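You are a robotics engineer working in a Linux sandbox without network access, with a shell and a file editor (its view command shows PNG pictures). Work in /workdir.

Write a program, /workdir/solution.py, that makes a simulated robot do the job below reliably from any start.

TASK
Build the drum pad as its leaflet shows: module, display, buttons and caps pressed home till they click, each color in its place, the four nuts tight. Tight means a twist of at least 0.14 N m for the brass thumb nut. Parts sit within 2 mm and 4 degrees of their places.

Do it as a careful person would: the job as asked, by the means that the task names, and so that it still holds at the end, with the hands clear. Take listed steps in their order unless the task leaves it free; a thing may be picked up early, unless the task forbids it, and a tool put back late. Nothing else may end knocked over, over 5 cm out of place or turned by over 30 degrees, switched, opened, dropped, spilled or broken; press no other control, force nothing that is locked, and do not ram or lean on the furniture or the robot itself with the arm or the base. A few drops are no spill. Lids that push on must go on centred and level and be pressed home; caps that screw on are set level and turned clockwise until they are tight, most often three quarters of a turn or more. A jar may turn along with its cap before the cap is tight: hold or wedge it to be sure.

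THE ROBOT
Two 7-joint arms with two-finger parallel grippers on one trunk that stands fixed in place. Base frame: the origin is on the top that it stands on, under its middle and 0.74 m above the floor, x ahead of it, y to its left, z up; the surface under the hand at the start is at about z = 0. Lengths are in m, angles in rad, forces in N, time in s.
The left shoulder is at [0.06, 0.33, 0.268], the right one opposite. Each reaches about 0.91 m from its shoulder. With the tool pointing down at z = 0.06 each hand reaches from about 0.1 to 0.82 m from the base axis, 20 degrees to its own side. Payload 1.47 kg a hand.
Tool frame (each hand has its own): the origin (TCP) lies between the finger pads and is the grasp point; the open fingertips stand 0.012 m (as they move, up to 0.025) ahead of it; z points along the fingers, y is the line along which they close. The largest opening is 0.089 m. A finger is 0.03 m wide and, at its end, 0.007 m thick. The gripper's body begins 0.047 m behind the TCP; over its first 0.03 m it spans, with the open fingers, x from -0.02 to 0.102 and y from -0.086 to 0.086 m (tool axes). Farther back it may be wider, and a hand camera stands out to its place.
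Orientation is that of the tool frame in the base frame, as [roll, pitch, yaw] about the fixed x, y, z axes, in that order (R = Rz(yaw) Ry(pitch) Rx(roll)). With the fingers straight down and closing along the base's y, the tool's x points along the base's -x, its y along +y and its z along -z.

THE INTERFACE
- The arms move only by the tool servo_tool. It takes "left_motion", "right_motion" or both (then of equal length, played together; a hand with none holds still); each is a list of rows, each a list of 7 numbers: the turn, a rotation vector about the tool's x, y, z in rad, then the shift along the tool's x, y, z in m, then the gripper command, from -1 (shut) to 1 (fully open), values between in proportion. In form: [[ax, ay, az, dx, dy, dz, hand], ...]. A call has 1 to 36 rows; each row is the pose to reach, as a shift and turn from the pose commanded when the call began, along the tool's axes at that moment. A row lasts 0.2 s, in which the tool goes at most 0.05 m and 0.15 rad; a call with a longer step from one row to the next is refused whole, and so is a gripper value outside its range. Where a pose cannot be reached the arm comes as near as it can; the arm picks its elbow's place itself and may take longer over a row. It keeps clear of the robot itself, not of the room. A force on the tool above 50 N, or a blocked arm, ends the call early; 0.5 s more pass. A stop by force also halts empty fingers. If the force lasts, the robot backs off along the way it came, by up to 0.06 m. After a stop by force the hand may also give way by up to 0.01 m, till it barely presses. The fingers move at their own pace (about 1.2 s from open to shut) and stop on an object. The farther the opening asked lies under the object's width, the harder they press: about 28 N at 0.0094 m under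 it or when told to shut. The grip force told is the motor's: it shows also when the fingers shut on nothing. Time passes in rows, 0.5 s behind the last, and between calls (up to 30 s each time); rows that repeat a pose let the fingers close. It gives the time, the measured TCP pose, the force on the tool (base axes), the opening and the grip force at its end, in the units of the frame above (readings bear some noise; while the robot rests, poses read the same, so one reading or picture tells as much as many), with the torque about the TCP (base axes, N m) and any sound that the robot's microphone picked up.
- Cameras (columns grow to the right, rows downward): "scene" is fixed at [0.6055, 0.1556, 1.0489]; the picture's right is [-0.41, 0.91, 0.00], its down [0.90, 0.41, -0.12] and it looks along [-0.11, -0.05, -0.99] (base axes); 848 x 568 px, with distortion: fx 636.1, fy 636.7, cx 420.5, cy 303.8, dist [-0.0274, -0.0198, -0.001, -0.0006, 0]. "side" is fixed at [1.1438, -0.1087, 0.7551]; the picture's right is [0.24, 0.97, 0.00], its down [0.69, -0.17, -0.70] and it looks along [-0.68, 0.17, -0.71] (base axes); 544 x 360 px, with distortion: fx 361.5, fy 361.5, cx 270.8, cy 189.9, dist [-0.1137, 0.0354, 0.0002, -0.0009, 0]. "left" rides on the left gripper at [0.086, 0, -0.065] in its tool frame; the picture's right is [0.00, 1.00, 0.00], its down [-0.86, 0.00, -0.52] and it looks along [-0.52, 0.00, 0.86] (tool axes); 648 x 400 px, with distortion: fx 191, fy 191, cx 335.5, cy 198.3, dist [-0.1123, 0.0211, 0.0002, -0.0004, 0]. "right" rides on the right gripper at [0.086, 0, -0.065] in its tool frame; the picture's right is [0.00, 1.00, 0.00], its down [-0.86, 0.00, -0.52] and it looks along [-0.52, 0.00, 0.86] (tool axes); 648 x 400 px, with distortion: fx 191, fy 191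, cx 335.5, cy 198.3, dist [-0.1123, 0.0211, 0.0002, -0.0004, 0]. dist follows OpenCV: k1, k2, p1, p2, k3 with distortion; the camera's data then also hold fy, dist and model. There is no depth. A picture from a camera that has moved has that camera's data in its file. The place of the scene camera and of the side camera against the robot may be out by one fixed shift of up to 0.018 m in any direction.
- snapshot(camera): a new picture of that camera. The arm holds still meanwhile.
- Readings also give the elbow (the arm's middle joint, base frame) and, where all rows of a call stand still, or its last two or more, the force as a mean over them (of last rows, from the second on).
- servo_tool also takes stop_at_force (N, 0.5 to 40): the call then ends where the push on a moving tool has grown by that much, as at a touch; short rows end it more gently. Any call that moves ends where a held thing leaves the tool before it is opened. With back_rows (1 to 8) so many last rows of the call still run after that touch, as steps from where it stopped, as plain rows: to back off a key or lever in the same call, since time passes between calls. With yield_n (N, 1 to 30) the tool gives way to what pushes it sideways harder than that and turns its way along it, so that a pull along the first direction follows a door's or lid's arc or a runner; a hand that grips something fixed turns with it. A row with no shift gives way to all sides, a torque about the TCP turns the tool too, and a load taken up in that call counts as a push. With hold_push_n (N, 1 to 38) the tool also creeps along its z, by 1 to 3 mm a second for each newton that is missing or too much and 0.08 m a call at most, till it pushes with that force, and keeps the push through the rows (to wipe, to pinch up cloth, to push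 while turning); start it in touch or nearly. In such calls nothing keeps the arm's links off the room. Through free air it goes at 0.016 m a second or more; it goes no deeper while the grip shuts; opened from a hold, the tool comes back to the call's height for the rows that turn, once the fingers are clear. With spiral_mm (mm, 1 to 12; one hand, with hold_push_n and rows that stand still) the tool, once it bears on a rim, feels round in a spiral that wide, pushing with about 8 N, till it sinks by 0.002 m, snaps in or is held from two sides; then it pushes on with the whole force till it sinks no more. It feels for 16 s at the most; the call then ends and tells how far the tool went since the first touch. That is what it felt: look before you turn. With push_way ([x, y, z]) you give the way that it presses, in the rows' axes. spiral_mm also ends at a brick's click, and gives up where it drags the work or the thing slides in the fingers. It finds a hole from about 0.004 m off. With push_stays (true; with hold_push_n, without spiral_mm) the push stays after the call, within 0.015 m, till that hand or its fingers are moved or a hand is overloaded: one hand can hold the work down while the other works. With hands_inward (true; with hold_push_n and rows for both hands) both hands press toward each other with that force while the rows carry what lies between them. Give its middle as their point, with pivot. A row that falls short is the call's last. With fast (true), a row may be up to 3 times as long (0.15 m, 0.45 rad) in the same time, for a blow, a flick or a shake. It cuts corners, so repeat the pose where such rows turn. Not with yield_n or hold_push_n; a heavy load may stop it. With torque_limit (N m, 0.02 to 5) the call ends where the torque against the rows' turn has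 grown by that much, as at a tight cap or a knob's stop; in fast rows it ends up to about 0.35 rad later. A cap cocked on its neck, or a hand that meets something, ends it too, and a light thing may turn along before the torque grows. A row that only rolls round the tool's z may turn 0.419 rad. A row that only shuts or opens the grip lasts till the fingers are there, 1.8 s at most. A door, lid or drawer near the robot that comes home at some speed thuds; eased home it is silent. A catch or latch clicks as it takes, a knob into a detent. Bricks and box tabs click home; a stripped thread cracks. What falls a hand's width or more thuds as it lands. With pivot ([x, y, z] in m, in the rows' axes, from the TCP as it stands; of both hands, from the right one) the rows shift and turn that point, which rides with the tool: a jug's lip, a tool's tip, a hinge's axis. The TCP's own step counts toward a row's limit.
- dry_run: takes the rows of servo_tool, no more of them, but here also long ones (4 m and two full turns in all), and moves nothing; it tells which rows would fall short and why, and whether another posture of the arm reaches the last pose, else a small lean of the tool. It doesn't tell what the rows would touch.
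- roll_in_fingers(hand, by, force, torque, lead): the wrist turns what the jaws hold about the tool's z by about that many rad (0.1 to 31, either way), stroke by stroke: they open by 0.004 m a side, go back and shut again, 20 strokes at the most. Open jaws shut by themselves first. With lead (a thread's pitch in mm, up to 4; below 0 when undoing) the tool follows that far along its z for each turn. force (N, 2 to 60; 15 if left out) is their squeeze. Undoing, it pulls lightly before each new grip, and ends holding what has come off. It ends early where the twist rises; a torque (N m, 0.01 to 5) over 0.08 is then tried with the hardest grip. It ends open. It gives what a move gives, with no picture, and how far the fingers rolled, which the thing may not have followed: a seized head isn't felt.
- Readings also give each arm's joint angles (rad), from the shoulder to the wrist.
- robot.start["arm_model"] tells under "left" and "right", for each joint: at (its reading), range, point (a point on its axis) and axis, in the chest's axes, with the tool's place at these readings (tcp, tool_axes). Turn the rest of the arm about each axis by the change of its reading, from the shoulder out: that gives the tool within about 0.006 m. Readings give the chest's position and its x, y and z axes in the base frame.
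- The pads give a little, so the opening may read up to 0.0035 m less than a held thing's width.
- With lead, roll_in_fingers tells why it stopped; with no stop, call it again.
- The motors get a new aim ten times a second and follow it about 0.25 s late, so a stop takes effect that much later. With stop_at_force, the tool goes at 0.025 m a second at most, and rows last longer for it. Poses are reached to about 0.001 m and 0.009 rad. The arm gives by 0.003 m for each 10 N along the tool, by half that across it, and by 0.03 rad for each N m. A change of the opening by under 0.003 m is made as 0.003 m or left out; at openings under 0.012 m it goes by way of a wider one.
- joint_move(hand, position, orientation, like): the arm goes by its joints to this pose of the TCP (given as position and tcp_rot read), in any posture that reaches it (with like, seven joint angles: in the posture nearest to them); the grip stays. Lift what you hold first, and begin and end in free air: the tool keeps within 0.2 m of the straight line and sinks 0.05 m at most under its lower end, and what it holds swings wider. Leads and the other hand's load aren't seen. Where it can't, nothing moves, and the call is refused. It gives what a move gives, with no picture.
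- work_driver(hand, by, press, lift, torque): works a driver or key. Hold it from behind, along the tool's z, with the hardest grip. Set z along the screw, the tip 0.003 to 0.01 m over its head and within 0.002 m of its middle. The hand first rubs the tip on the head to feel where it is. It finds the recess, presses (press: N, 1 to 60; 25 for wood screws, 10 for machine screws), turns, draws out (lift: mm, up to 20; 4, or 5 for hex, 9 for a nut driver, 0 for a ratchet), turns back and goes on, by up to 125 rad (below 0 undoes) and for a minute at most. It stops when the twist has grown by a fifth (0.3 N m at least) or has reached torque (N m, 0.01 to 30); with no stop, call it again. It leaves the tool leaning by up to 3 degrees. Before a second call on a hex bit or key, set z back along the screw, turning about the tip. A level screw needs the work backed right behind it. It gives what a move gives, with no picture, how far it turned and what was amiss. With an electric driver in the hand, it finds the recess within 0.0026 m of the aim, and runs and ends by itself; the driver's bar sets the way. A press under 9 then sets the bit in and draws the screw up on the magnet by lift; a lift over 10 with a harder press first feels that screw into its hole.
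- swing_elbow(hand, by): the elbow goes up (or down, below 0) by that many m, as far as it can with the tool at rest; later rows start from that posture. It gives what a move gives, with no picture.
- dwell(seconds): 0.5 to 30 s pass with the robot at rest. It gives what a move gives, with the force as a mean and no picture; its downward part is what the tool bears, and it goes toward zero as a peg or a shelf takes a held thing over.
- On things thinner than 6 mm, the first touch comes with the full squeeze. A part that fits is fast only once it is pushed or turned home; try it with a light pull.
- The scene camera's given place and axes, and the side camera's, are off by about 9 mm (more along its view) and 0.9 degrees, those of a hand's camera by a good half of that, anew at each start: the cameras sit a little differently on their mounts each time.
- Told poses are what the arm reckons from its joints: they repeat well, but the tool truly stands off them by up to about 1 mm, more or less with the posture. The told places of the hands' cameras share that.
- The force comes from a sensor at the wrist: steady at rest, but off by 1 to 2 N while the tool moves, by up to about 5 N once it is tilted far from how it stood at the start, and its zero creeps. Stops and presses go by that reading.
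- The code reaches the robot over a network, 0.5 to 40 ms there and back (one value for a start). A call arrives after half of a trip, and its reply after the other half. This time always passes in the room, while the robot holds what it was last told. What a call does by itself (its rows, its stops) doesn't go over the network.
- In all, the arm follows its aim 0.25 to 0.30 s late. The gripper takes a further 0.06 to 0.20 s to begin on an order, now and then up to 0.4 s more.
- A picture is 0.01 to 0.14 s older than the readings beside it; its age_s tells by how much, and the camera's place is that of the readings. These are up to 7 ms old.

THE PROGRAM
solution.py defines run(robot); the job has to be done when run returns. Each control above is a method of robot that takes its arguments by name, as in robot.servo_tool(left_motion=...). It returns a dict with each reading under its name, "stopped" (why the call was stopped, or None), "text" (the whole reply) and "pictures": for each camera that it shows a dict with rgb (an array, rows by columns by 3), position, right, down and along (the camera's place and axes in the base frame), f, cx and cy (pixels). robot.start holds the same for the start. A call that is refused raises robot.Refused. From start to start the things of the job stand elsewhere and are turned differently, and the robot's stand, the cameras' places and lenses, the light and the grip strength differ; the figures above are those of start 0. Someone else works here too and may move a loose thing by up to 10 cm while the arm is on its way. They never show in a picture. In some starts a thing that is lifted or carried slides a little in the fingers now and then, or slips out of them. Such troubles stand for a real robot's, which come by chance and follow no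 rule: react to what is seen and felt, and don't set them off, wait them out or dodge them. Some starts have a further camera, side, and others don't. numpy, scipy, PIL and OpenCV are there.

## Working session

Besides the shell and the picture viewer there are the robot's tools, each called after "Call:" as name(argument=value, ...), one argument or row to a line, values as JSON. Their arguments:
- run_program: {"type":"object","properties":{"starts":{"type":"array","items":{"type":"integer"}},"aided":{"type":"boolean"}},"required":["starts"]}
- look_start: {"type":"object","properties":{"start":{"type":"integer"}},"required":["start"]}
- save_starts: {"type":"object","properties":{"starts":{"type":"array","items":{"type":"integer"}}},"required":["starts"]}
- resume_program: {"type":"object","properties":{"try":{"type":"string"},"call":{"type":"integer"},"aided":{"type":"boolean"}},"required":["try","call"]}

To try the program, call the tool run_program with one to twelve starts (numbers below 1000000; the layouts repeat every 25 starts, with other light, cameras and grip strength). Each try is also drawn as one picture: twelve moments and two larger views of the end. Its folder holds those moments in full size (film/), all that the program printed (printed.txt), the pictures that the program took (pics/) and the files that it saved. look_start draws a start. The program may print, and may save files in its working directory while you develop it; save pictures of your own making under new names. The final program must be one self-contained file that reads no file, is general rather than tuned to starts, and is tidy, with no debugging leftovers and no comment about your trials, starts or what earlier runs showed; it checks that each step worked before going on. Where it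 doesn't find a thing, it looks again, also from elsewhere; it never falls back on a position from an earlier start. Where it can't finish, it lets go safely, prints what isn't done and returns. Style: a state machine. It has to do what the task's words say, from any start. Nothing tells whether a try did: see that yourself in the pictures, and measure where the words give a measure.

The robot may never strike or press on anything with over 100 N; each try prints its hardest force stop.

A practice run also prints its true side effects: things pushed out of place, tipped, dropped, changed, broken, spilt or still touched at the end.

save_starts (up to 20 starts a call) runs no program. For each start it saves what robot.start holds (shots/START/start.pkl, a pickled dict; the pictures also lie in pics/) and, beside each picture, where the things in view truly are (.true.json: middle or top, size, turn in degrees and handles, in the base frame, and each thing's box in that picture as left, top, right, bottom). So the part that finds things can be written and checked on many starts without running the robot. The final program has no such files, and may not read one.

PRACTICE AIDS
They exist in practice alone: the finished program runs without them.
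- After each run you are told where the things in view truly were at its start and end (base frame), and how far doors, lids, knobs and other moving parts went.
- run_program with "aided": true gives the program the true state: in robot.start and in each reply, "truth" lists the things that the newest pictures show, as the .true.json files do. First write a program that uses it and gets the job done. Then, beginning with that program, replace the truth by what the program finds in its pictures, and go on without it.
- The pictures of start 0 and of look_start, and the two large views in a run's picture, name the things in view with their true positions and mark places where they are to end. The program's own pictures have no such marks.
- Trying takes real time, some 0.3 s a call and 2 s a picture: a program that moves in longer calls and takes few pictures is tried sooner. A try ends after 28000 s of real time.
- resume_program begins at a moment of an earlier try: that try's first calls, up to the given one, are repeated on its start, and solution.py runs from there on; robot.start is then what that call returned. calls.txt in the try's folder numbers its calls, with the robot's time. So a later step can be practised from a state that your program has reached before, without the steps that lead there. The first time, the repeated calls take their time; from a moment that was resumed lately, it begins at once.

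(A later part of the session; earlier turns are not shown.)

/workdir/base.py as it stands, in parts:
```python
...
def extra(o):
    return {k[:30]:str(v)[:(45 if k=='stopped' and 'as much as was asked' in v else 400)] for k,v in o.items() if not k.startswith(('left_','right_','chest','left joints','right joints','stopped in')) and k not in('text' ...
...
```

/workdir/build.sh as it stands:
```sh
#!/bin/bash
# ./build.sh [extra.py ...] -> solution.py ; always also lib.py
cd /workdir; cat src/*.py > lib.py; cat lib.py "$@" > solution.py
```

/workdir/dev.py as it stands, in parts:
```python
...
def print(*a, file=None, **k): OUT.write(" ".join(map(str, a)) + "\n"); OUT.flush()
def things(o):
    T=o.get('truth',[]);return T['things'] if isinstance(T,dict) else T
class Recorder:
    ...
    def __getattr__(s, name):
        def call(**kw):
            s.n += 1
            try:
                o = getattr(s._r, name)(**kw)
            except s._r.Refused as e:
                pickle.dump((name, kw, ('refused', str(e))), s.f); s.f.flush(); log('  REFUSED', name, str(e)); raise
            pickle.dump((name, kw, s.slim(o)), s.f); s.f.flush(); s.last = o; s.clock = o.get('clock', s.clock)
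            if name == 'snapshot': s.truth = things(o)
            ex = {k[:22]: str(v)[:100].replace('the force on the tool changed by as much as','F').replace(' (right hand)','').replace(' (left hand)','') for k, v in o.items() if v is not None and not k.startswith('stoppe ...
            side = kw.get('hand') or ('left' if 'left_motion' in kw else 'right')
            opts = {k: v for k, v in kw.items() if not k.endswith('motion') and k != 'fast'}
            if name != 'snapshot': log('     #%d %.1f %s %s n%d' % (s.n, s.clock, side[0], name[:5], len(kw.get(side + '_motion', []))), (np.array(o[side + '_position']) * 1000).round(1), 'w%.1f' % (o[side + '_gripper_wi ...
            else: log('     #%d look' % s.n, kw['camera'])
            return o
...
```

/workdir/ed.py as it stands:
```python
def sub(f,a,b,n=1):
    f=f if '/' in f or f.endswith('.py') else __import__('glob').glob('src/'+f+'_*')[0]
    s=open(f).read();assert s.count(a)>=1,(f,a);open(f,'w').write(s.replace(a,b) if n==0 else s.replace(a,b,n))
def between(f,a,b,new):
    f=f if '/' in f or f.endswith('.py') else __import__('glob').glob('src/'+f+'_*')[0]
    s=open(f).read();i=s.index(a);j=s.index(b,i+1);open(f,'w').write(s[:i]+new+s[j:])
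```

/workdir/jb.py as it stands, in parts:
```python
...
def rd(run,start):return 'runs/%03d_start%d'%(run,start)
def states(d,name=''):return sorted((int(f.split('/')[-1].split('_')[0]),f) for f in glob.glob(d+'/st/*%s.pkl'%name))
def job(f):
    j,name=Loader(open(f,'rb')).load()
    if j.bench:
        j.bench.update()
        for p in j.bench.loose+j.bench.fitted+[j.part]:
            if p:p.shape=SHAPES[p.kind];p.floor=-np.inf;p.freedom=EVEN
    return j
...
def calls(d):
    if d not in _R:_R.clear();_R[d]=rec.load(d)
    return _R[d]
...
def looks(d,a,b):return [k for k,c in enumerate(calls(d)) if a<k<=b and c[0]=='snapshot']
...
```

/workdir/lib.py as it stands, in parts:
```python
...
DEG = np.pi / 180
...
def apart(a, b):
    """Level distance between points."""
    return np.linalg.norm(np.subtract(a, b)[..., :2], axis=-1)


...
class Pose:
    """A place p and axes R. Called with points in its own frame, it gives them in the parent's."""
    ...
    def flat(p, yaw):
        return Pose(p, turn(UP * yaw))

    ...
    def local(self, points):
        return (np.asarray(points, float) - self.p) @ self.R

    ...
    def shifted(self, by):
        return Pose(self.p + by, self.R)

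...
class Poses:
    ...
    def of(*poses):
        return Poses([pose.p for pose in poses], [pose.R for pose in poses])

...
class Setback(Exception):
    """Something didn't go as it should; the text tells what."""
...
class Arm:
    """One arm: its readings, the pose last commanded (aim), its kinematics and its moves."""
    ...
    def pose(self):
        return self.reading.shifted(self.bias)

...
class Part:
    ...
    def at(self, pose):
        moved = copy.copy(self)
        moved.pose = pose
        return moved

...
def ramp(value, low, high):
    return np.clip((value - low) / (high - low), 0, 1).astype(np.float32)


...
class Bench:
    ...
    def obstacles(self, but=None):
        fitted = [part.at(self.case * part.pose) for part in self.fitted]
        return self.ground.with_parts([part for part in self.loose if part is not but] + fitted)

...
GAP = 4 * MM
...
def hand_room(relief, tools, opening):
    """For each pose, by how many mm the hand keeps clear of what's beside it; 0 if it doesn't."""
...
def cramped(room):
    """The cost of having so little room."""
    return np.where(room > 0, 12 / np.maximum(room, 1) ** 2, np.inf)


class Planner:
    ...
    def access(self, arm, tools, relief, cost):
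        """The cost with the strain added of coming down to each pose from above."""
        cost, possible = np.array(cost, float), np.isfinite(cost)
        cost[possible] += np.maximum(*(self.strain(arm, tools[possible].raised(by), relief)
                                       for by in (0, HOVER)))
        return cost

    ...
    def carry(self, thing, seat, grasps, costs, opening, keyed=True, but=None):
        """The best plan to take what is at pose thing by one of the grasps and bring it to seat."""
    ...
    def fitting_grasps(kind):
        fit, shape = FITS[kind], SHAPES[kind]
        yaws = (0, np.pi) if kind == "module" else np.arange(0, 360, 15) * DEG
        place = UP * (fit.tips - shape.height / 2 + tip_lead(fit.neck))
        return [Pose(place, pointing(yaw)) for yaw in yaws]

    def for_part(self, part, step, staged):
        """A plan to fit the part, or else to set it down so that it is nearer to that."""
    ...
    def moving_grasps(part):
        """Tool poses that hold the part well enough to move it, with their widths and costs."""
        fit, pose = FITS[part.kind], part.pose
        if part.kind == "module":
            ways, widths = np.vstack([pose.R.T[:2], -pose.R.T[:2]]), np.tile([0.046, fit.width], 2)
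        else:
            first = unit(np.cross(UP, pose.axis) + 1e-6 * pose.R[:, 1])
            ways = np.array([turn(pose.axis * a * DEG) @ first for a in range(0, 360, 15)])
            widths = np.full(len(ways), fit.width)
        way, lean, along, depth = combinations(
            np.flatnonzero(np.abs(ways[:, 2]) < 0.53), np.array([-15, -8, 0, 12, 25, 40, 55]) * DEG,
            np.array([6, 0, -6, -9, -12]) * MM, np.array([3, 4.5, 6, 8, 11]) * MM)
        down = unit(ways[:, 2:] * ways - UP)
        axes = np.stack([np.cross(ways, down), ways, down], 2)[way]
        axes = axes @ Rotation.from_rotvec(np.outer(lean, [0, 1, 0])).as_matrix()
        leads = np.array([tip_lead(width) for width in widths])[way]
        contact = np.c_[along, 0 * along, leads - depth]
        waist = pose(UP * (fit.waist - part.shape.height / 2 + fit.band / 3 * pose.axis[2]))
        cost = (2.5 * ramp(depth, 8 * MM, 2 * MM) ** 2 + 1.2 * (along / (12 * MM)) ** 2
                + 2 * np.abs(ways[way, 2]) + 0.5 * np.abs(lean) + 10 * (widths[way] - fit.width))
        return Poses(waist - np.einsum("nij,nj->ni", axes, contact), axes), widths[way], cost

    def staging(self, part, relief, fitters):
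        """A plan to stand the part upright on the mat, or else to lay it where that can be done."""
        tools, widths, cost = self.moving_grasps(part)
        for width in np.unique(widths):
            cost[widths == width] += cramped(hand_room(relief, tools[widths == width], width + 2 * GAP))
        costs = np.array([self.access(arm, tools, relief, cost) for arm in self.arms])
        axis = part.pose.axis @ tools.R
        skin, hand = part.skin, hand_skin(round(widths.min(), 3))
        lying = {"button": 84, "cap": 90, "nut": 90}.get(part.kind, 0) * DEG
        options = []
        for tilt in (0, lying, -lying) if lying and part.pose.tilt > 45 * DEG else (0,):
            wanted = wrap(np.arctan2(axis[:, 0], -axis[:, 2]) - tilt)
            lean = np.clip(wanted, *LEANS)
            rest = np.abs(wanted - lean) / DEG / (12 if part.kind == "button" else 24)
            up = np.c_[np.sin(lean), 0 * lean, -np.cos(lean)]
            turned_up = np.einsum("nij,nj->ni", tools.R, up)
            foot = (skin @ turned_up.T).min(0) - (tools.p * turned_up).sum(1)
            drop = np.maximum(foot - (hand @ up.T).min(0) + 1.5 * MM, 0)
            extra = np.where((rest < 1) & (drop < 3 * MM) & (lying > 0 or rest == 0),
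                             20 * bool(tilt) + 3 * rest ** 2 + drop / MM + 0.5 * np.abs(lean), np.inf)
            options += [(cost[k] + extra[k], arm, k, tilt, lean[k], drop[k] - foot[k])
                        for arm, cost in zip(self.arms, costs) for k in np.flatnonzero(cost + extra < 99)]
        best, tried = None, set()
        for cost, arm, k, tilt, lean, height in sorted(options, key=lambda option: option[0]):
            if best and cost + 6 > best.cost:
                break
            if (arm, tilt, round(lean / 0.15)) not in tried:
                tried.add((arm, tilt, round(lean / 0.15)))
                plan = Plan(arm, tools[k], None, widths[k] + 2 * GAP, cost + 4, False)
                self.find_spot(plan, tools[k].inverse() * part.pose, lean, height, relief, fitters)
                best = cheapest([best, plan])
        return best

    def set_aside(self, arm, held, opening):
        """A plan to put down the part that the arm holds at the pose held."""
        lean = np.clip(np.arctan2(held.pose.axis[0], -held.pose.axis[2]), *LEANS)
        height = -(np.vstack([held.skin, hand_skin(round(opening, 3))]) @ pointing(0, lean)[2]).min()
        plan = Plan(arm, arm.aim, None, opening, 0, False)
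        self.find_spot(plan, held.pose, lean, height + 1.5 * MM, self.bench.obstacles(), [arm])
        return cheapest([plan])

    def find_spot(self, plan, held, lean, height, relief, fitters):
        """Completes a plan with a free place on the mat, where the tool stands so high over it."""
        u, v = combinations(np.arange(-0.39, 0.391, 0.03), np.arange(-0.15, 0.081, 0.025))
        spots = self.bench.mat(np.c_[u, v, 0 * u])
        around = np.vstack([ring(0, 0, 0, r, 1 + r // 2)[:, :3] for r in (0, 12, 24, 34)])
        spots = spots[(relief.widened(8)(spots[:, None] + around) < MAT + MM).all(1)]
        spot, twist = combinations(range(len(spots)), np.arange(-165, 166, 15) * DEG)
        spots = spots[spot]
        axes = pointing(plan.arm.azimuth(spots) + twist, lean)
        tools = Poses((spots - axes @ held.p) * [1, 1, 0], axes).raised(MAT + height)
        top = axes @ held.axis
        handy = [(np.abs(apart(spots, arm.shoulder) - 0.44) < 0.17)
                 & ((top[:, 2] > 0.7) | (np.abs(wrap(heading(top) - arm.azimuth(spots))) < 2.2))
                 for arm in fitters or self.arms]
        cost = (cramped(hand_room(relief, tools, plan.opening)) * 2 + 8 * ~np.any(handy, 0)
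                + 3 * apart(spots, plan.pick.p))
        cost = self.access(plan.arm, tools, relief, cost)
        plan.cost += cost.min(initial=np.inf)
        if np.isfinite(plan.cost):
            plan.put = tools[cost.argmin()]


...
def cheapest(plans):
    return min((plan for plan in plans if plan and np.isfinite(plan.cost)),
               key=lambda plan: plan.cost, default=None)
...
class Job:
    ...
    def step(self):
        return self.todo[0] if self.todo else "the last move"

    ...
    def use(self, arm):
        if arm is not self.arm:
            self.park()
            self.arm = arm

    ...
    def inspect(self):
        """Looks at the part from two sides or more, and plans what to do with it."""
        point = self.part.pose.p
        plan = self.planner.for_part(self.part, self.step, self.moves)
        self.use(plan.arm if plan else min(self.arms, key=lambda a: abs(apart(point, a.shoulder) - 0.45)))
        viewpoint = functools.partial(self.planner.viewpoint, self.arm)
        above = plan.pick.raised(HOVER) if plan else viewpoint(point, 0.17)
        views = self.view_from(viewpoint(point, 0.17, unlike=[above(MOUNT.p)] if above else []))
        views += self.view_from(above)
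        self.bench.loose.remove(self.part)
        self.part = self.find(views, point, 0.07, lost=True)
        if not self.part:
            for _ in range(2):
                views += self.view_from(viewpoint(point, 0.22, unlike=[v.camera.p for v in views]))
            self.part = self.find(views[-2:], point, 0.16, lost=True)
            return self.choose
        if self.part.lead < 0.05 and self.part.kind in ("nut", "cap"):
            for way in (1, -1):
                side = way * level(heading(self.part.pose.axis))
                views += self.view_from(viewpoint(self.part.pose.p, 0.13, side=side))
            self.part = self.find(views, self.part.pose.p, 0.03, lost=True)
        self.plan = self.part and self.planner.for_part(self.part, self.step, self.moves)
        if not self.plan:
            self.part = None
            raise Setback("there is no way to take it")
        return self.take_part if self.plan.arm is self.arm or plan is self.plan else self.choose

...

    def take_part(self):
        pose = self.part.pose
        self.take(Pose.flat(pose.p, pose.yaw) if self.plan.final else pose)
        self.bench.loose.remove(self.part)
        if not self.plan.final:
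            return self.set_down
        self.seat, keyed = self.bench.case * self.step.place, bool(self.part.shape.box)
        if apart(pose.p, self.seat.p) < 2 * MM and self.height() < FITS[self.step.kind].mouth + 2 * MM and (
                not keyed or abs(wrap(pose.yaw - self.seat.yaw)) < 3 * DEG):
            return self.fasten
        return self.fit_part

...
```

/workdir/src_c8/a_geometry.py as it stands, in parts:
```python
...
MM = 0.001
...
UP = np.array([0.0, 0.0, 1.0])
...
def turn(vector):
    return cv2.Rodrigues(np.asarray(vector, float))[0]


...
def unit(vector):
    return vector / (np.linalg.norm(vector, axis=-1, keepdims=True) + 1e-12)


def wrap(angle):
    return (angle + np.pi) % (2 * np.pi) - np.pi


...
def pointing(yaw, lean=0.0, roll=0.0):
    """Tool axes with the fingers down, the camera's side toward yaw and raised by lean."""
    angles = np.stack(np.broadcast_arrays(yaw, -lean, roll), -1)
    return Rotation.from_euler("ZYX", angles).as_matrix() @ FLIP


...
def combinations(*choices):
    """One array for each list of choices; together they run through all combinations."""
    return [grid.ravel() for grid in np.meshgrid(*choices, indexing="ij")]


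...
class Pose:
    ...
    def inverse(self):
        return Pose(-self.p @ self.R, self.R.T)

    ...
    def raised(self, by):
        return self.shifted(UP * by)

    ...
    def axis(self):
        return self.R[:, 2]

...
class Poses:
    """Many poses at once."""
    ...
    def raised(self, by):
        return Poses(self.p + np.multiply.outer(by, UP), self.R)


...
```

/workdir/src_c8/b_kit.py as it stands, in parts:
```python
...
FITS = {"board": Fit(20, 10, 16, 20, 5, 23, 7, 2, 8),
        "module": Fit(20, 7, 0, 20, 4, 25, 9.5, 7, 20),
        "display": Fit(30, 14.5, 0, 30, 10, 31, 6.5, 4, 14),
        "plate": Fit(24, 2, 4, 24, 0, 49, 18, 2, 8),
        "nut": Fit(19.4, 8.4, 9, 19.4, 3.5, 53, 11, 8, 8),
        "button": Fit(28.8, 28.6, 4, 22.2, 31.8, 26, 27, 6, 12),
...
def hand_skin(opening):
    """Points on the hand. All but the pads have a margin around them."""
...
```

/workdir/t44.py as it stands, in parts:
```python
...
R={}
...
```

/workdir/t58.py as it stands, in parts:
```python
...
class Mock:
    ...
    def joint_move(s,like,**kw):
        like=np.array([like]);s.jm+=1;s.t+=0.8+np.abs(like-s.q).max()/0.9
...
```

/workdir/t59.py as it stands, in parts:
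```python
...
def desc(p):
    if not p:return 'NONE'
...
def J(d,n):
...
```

View /workdir/v/a.png

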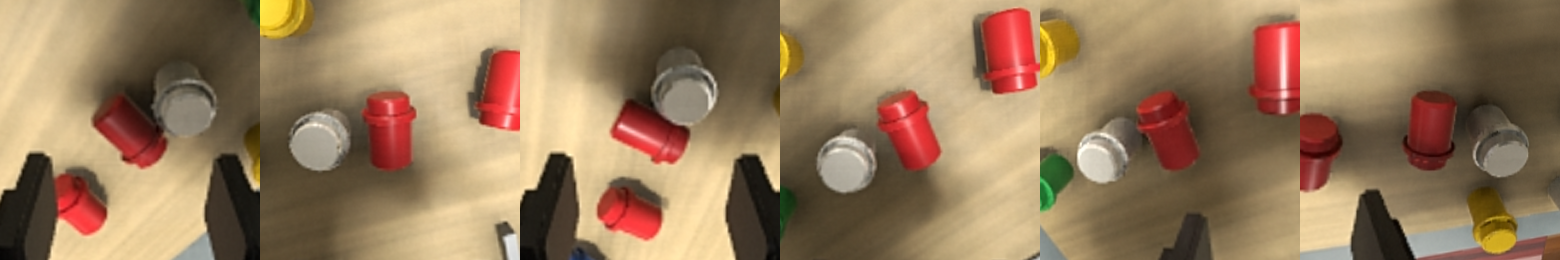

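```bash
cd /workdir
cat > t60.py <<'E'
from jb import *
for st,k in ((60,728),(67,367),(62,81),(67,1299)):
    d=rd(19,st);r=calls(d);S=[s for s in states(d) if s[0]<k][-1];j=job(S[1]);p=j.part
    L=looks(d,k-14,k+16)
    print(st,k,S[1].split('/')[-1],p.colour,p.kind,(p.pose.p*1000).round(),round(p.pose.tilt/DEG),'w',r[k-1][2].get(j.arm.side+'_gripper_width'),'want',j.plan.opening-2*GAP)
    for i in L:
        T=[t for t in rec.things(r[i][2]) if p.kind in t['name']]
        if T:t=min(T,key=lambda t:apart(np.array(t['centre']),p.pose.p));print('   ',i,t['centre'],t['tilt'])
E
python3 t60.py; grep -n "class Fit" -A32 src/b_kit.py; grep -n "class Part" -A40 src/e_parts.py | head -60
```

```text
60 728 723_take_part.pkl yellow button [647. 304.  28.] 0 w 0.0 want 0.0222
    721 [0.646, 0.305, 0.028] 0
    723 [0.646, 0.305, 0.028] 0
    733 [0.646, 0.365, 0.028] 0
    736 [0.646, 0.365, 0.028] 0
    738 [0.646, 0.365, 0.028] 0
    740 [0.646, 0.365, 0.028] 0
    742 [0.646, 0.365, 0.028] 0
    744 [0.646, 0.365, 0.028] 0
67 367 362_take_part.pkl brass nut [568.  81.  15.] 0 w 0.0 want 0.0194
    355 [0.568, 0.082, 0.016] 0
    357 [0.568, 0.082, 0.016] 0
    360 [0.568, 0.082, 0.016] 0
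    362 [0.568, 0.082, 0.016] 0
    372 [0.537, 0.041, 0.016] 0
    374 [0.537, 0.041, 0.016] 0
    379 [0.514, 0.127, 0.016] 0
62 81 76_take_part.pkl blue module [381. 127.  16.] 0 w 0.0 want 0.02
    72 [0.38, 0.128, 0.016] 0
    76 [0.38, 0.128, 0.016] 0
    90 [0.435, 0.068, 0.016] 0
    94 [0.435, 0.068, 0.016] 0
    96 [0.435, 0.068, 0.016] 0
67 1299 1296_take_part.pkl green cap [ 529. -259.   18.] 0 w 0.0263 want 0.0184
151:class Fit:
152-    """How a kind of part is held and fitted, in mm and N.
153-
154-    width is what the fingers span on a band around the height waist, and neck what they span when
155-    they hold it for fitting, with their tips at the height tips. foot is its seat's height above the
156-    table. It meets its seat entry above that, and has found its way in if probe takes it below mouth.
157-    """
158-
159-    def __init__(self, width, waist, band, neck, tips, foot, entry, mouth, probe):
160-        self.width, self.waist, self.band, self.neck, self.tips, self.foot, self.entry, self.mouth = (
161-            np.array([width, waist, band, neck, tips, foot, entry, mouth]) * MM)
162-        self.probe = probe
163-
164-
165-FITS = {"board": Fit(20, 10, 16, 20, 5, 23, 7, 2, 8),
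166-        "module": Fit(20, 7, 0, 20, 4, 25, 9.5, 7, 20),
167-        "display": Fit(30, 14.5, 0, 30, 10, 31, 6.5, 4, 14),
168-        "plate": Fit(24, 2, 4, 24, 0, 49, 18, 2, 8),
169-        "nut": Fit(19.4, 8.4, 9, 19.4, 3.5, 53, 11, 8, 8),
170-        "button": Fit(28.8, 28.6, 4, 22.2, 31.8, 26, 27, 6, 12),
171-        "cap": Fit(18.4, 8.8, 9, 18.4, 6, 55, 12, 8, 12)}
172-
173-
174-class Step:
175-    """A step of the leaflet: what is fitted, and its place in the case's frame."""
176-
177-    def __init__(self, kind, colour=None, at=(0, 0)):
178-        self.kind, self.colour, self.at = kind, colour, at
179-        top = ({"board": 25 * MM, "plate": 53 * MM}[kind] if kind in PANELS
180-               else FITS[kind].foot + SHAPES[kind].height / 2)
181-        self.place = Pose((at[0] * MM, at[1] * MM, top - PANELS["case"].rest))
182-
183-    def __str__(self):
11:class Part:
12-    """A small part as it was seen.
13-
14-    score tells how well its shape suited the pictures, and lead by how much better than any other
15-    guess. freedom is how far a fit may move it, and nothing of it shows below the height floor.
16-    """
17-
18-    def __init__(self, kind, colour, pose, score=0.0):
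19-        self.kind, self.colour, self.pose, self.score = kind, colour, pose, score
20-        self.shape, self.freedom, self.lead, self.floor = SHAPES[kind], EVEN, 0.0, -np.inf
21-
22-    def at(self, pose):
23-        moved = copy.copy(self)
24-        moved.pose = pose
25-        return moved
26-
27-    def edges(self, view):
28-        edges, bold = self.shape.edges(self.pose.local(view.camera.p))
29-        edges = placed(edges, self.pose)
30-        seen = view.sees(edges[:, :3]) & (edges[:, 2] > self.floor)
31-        return edges[seen], bold[seen]
32-
33-    @property
34-    def skin(self):
35-        return self.pose(self.shape.skin)
36-
37-
38-def ramp(value, low, high):
39-    return np.clip((value - low) / (high - low), 0, 1).astype(np.float32)
40-
41-
42-def paint(view, mat):
43-    """Gives a view its layers: how much each pixel has each colour, and the edges' directions."""
44-    pixels = view.project(mat[view.sees(mat)])
45-    over_mat = np.zeros_like(view.clear)
46-    over_mat[tuple(pixels.T[::-1].astype(int))] = 1
47-    over_mat = cv2.morphologyEx(over_mat, cv2.MORPH_CLOSE, np.ones((11, 11)))
48-    wood = view.sample(pixels)
49-    wood = wood[(wood[:, 2] < 0.87 * wood[:, 1]) & (wood[:, 2] > 0.55 * wood[:, 1])
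50-                & (wood[:, 0] > wood[:, 1]) & (wood[:, 0] < 1.4 * wood[:, 1]) & (wood[:, 0] < 250)]
51-    wood = np.median(wood / wood[:, 1:2], 0) if len(wood) > 40 else np.array([1.19, 1, 0.74])
```

```bash
cd /workdir && cat > /tmp/p2.py <<'E'
from ed import *
sub('g','''        fit, pose = FITS[part.kind], part.pose
        if part.kind == "module":
            ways, widths = np.vstack([pose.R.T[:2], -pose.R.T[:2]]), np.tile([0.046, fit.width], 2)
        else:
            first = unit(np.cross(UP, pose.axis) + 1e-6 * pose.R[:, 1])
            ways = np.array([turn(pose.axis * a * DEG) @ first for a in range(0, 360, 15)])
            widths = np.full(len(ways), fit.width)
''','''        fit, pose = FITS[part.kind], part.pose
        if part.kind == "module":
            ways, widths = np.vstack([pose.R.T[:2], -pose.R.T[:2]]), np.tile([0.046, fit.width], 2)
        else:
            first = unit(np.cross(UP, pose.axis) + 1e-6 * pose.R[:, 1])
            ways = np.array([turn(pose.axis * a * DEG) @ first for a in range(0, 360, 15)]
                            + [pose.axis, -pose.axis])
            widths = np.array([fit.width] * 24 + [part.shape.height] * 2)
''')
sub('g','''        waist = pose(UP * (fit.waist - part.shape.height / 2 + fit.band / 3 * pose.axis[2]))
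        cost = (2.5 * ramp(depth, 8 * MM, 2 * MM) ** 2 + 1.2 * (along / (12 * MM)) ** 2
                + 2 * np.abs(ways[way, 2]) + 0.5 * np.abs(lean) + 10 * (widths[way] - fit.width))
        return Poses(waist - np.einsum("nij,nj->ni", axes, contact), axes), widths[way], cost
''','''        waist = pose(UP * (fit.waist - part.shape.height / 2 + fit.band / 3 * pose.axis[2]))
        held = np.where(way[:, None] < 24, waist, pose.p)
        cost = (2.5 * ramp(depth, 8 * MM, 2 * MM) ** 2 + 1.2 * (along / (12 * MM)) ** 2
                + 2 * np.abs(ways[way, 2]) + 0.5 * np.abs(lean) + 10 * (widths[way] - fit.width))
        return Poses(held - np.einsum("nij,nj->ni", axes, contact), axes), widths[way], cost
''')
sub('g','''        skin, hand = part.skin, hand_skin(round(widths.min(), 3))
''','''        endwise = np.abs(axis[:, 1]) > 0.9
        skin, hand = part.skin, hand_skin(round(FITS[part.kind].width, 3))
''')
sub('g','''            wanted = wrap(np.arctan2(axis[:, 0], -axis[:, 2]) - tilt)
''','''            wanted = np.where(endwise, 0, wrap(np.arctan2(axis[:, 0], -axis[:, 2]) - tilt))
''')
sub('g','''            extra = np.where((rest < 1) & (drop < 3 * MM) & (lying > 0 or rest == 0),
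                             20 * bool(tilt) + 3 * rest ** 2 + drop / MM + 0.5 * np.abs(lean), np.inf)
''','''            extra = 20 * bool(tilt) + 25 * endwise + 3 * rest ** 2 + drop / MM + 0.5 * np.abs(lean)
            extra[(rest >= 1) | (drop >= 3 * MM) | (rest > 0) & (lying == 0)] = np.inf
''')
sub('g','''            if (arm, tilt, round(lean / 0.15)) not in tried:
                tried.add((arm, tilt, round(lean / 0.15)))
''','''            if (arm, tilt, round(lean / 0.15)) not in tried:
                tried.add((arm, tilt, round(lean / 0.15)))
''')
sub('g','''self.find_spot(plan, tools[k].inverse() * part.pose, lean, height, relief, fitters)''','''self.find_spot(plan, part.at(tools[k].inverse() * part.pose), lean, height, relief, fitters)''')
sub('g','self.find_spot(plan, held.pose, lean','self.find_spot(plan, held, lean')
sub('g','''        spot, twist = combinations(range(len(spots)), np.arange(-165, 166, 15) * DEG)
''','''        spot, yaw = combinations(range(len(spots)), np.arange(0, 360, 45) * DEG)
        room = hand_room(relief, Poses(spots[spot], pointing(yaw)).raised(0.035), 0.04)
        hemmed_in = (np.bincount(spot, room < 5, len(spots)) > 0) & bool(held.shape.box)
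        spot, twist = combinations(range(len(spots)), np.arange(-165, 166, 15) * DEG)
''')
sub('g','axes @ held.p)','axes @ held.pose.p)')
sub('g','top = axes @ held.axis','top = axes @ held.pose.axis')
sub('g','''8 * ~np.any(handy, 0)
                + 3 * apart''','''8 * ~np.any(handy, 0)
                + 4 * hemmed_in[spot] + 3 * apart''')
sub('g','''    def set_aside(self''','''    def clearing(self, part):
        """The neighbour that can be taken out of the part's way most easily, and the plan for it."""
        plans = {self.staging(other, self.bench.obstacles(other), []): other for other in self.bench.loose
                 if other is not part and apart(other.pose.p, part.pose.p) < 0.055}
        plan = cheapest(plans)
        return plan and plans[plan], plan

    def set_aside(self''')
sub('h','''        if not self.plan:
            self.part = None
            raise Setback("there is no way to take it")
        return self.take_part if''','''        if self.part and not self.plan:
            self.part, self.plan = self.planner.clearing(self.part)
            plan = self.plan
        if not self.plan:
            raise Setback("there is no way to take it")
        return self.take_part if''')
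sub('h','''    def take_part(self):
        pose = self.part.pose
''','''    def take_part(self):
        pose = self.part.pose
        self.use(self.plan.arm)
''')
E
PYTHONPATH=. python3 /tmp/p2.py; ./build.sh; grep -n "class Shape" -A45 src/b_kit.py | head -75; grep -n "def combinations" -A5 src/a_geometry.py
```

```text
82:class Shape:
83-    """A small part, about its middle: drums (radius, from, to) in mm, and marks on its two ends.
84-
85-    Seen from outside, every edge has the part's own colour on its left.
86-    """
87-
88-    def __init__(self, height, drums, top=(), bottom=(), box=None, bevel=0, holes=()):
89-        self.height, self.box, self.holes = height * MM, box, holes
90-        down = np.r_[0, 0, self.height / 2, 0, 0, 0]
91-        skin = [ring(0, 0, z, r, int(r * 2.5))[:, :3] for radius, low, high in drums
92-                for z in np.linspace(low, high, int((high - low) / 3) + 2) for r in (radius, 4)]
93-        self.skin = np.vstack(skin + ([box_points(*np.array(box) * MM, 3 * MM)] if box else []))
94-        self.skin -= down[:3]
95-        drums = [(radius, max(low, bevel), min(high, height - bevel)) for radius, low, high in drums]
96-        self.drums = (np.reshape(drums, (-1, 3)) - [0, height / 2, height / 2]) * MM
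97-        self.top, self.bottom = (np.reshape(marks, (-1, 6)) - down for marks in (top, bottom))
98-        rims = [(ring(0, 0, z, radius, int(radius * 1.8)) - down, way * UP)
99-                for radius, *ends in drums for z, way in zip(ends, (-1, 1))]
100-        self.rims = np.vstack([np.zeros((0, 9))] + [
101-            np.c_[rim, np.cross(rim[:, 3:], UP) + way] for rim, way in rims])
102-
103-    def edges(self, eye):
104-        """The edges that show from eye, in the part's frame, and which of them part two colours."""
105-        rows = [self.rims]
106-        for radius, low, high in self.drums:
107-            half = np.arccos(min(1, radius / np.hypot(*eye[:2])))
108-            count = int((high - low) / (3.5 * MM) * np.hypot(*unit(eye)[:2]) + 0.5)
109-            for share in (-1, -0.5, -0.17, 0.17, 0.5, 1) if self.holes else (-1, 1):
110-                out = level(heading(eye) + share * half)
111-                rows += [[np.r_[radius * out + UP * z, UP, out]]
112-                         for z in low + (high - low) * (np.arange(count) + 0.5) / max(count, 1)]
113-        points, tangents, outward = np.hsplit(np.vstack(rows), 3)
114-        rays = (points + 0.2 * MM * outward - eye)[:, None]
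115-        enter, leave = np.sort((self.drums[:, 1:] - eye[2]) / (rays[..., 2:] + 1e-12), axis=2).T
116-        nearest = (-(rays[..., :2] @ eye[:2]) / ((rays[..., :2] ** 2).sum(2) + 1e-12)).T
117-
118-        def free(limit):
119-            share = np.clip(nearest, enter, np.minimum(leave, limit)).T
120-            gap = np.linalg.norm(eye[:2] + share[..., None] * rays[..., :2], axis=2)
121-            return ((gap > self.drums[:, 0]) | (enter.T > limit)).all(1)
122-
123-        sense = np.sign((np.cross(tangents, eye - points) * outward).sum(1, keepdims=True))
124-        marks = np.vstack([self.top[unit(eye - self.top[:, :3])[:, 2] > 0.2],
125-                           self.bottom[unit(eye - self.bottom[:, :3])[:, 2] < -0.2]])
126-        return (np.vstack([np.c_[points, tangents * sense][free(1)], marks]),
127-                np.r_[free(9)[free(1)], np.ones(len(marks), bool)])
67:def combinations(*choices):
68-    """One array for each list of choices; together they run through all combinations."""
69-    return [grid.ravel() for grid in np.meshgrid(*choices, indexing="ij")]
70-
71-
72-def upper_hull(values):
```

```bash
cd /workdir && cat > /tmp/p3.py <<'E'
from ed import *
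between('g','    def for_part(','    @staticmethod\n    def moving_grasps','''    def for_part(self, part, step, moves):
        """A plan to fit the part, or else to set it down so that it is nearer to that."""
        seat, grasps = self.bench.case * step.place, self.fitting_grasps(part.kind)
        relief, puts = self.bench.obstacles(part), Poses.of(*(seat * grasp for grasp in grasps))
        opening = FITS[part.kind].neck + 2 * GAP
        room = cramped(hand_room(relief, puts, opening))
        at_seat = [self.access(arm, puts, relief, room).min() for arm in self.arms]
        plan = None
        if part.pose.tilt < 7 * DEG:
            plan = self.carry(Pose.flat(part.pose.p, part.pose.yaw), seat, grasps, np.zeros(len(grasps)),
                              opening, bool(part.shape.box), part)
        if plan:
            plan.cost -= min(at_seat)
            if plan.cost < 5 * (1 + moves):
                return plan
        fitters = [arm for arm, cost in zip(self.arms, at_seat) if cost < min(at_seat) + 4]
        return cheapest([plan, self.staging(part, relief, fitters)])

''')
E
PYTHONPATH=. python3 /tmp/p3.py; ./build.sh; cat > t61.py <<'E'
from t59 import *
import time
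d=rd(19,60)
for n in ('105_take','117_take','142_take','636_insp'):
    j=J(d,n);t=time.time();p=j.planner.for_part(j.part,j.step,0);print(n,desc(p),p and j.bench.mat.local(p.put.p),p and p.opening,'%.1fs'%(time.time()-t))
o,p=j.planner.clearing(j.part);print(o.colour,desc(p))
# endwise test: a parallel neighbour
for q in j.bench.loose:
    if q.colour=='white' and apart(q.pose.p,j.part.pose.p)<0.05:q.pose=j.part.pose.shifted(unit(np.cross(UP,j.part.pose.axis))*0.029)
p=j.planner.for_part(j.part,j.step,0);print(desc(p),p.opening,(p.put*p.pick.inverse()*j.part.pose).p,(p.put*p.pick.inverse()*j.part.pose).tilt/DEG,p.pick.local(j.part.pose.p))
E
export OMP_NUM_THREADS=1; python3 t61.py; (python3 t11.py 0 6 > /tmp/o1 2>&1 & python3 t11.py 6 12 > /tmp/o2 2>&1; wait); cat /tmp/o1 /tmp/o2 | cut -c1-260
```

```text
105_take l stage c5.7 pick(l0 r0) put(l0 R0.46) [ 0.18 -0.    0.04] 0.038 1.1s
117_take l stage c5.5 pick(l0 r0) put(l0 R0.46) [ 0.18 -0.    0.04] 0.038 1.7s
142_take l FIT c4.0 pick(l0 r0) put(l0 R0.51) [-0.    0.05  0.07] 0.038 0.1s
636_insp l stage c30.7 pick(l0 r-5) put(l0 R0.60) [ 0.18 -0.15  0.04] 0.0465 0.6s
white l stage c5.0 pick(l0 r0) put(l0 R0.60)
l stage c31.1 pick(l0 r-5) put(l0 R0.59) 0.0465 [0.64 0.17 0.02] 90.0 [ 0.01 -0.    0.02]
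runs/014_start25 18
  the yellow cap at (-38, 52) tilt 0 R(0.88 0.75) z9: r stage c18.3 pick(l54 r0) put(l54 R0.60) | r FIT c0.6 pick(l0 r0) put(l0 R0.43) |  3.2s
  moves 13
runs/014_start27 18
  the plate r FIT c9.2 pick(l-15 r0) put(l-15 R0.44)
  the white button at (-24, -50) tilt 84 R(0.21 0.66) z9: l stage c25.8 pick(l-14 r0) put(l-14 R0.29) | r stage c7.8 pick(l-7 r0) put(l70 R0.56) | l stage c6.4 pick(l-14 r0) put(l-15 R0.27) | r FIT c0.7 pick(l0 r0) put(l0 R0.49) |  7.4s
  the yellow cap at (-38, 52) tilt 0 R(0.93 0.73) z9: r stage c35.9 pick(l54 r0) put(l54 R0.52) | r FIT c1.8 pick(l0 r0) put(l0 R0.39) |  3.3s
  the green cap at (38, 52) tilt 90 R(0.60 0.64) z-0: l stage c25.4 pick(l0 r0) put(l0 R0.60) | r stage c9.3 pick(l-7 r0) put(l70 R0.57) | r FIT c0.4 pick(l0 r0) put(l0 R0.38) |  2.8s
  moves 18
runs/014_start29 18
  moves 10
runs/014_start30 18
  the blue button at (72, -8) tilt 111 R(0.72 0.70) z-0: l stage c26.8 pick(l11 r0) put(l39 R0.61) | l stage c6.6 pick(l-14 r0) put(l68 R0.53) | l FIT c0.3 pick(l0 r0) put(l0 R0.57) |  2.1s
  moves 8
runs/014_start31 18
  the yellow cap at (-38, 52) tilt 90 R(1.00 0.64) z-0: r stage c26.3 pick(l0 r-14) put(l70 R0.53) | r FIT c0.6 pick(l0 r0) put(l0 R0.42) |  1.0s
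  moves 6
runs/014_start34 18
  the red cap at (-72, 52) tilt 89 R(0.60 0.68) z0: l stage c26.6 pick(l0 r0) put(l0 R0.59) | l stage c8.4 pick(l-7 r0) put(l70 R0.56) | l FIT c0.3 pick(l0 r0) put(l0 R0.57) |  2.3s
  moves 13
runs/014_start35 18
  the yellow cap at (-38, 52) tilt 0 R(0.90 0.58) z9: r FIT c6.6 pick(l0 r0) put(l0 R0.47) |  3.1s
  moves 6
runs/014_start36 18
  moves 7
runs/014_start37 18
  the plate r FIT c7.8 pick(l-15 r0) put(l-16 R0.44)
  the red cap at (-72, 52) tilt 90 R(0.84 0.73) z-0: l stage c34.3 pick(l39 r0) put(l0 R0.69) | r stage c23.7 pick(l0 r-14) put(l69 R0.57) | l FIT c0.6 pick(l0 r0) put(l0 R0.63) |  2.2s
  moves 16
runs/014_start38 18
  moves 6
runs/014_start47 18
  the brass nut at (-100, 72) tilt 90 R(0.84 0.63) z0: r stage c15.3 pick(l0 r0) put(l70 R0.54) | r FIT c0.3 pick(l0 r0) put(l0 R0.37) |  0.6s
  moves 6
runs/014_start48 18
  moves 9
```

```bash
cd /workdir && python3 - <<'E'
from ed import *
sub('dev.py',"ex = {k[:22]:","ex = {k[:22]+(k[-9:] if 'leant' in k else ''):")
sub('dev.py',"and k != 'fast'}","and k not in ('fast','position','orientation','like','hand')}")
sub('dev.py',"'Tz', o[side + '_ft_torque'][2], opts","'Tz', o[side + '_ft_torque'][2], 'q3', o[side + '_joint angles'][2], opts")
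E
cat e1.py; ./build.sh dev.py e1.py; python3 -m pyflakes lib.py 2>&1 | head
```

```text
STOP=lambda job,name: job.robot.clock>2600
python3.13: No module named pyflakes
```

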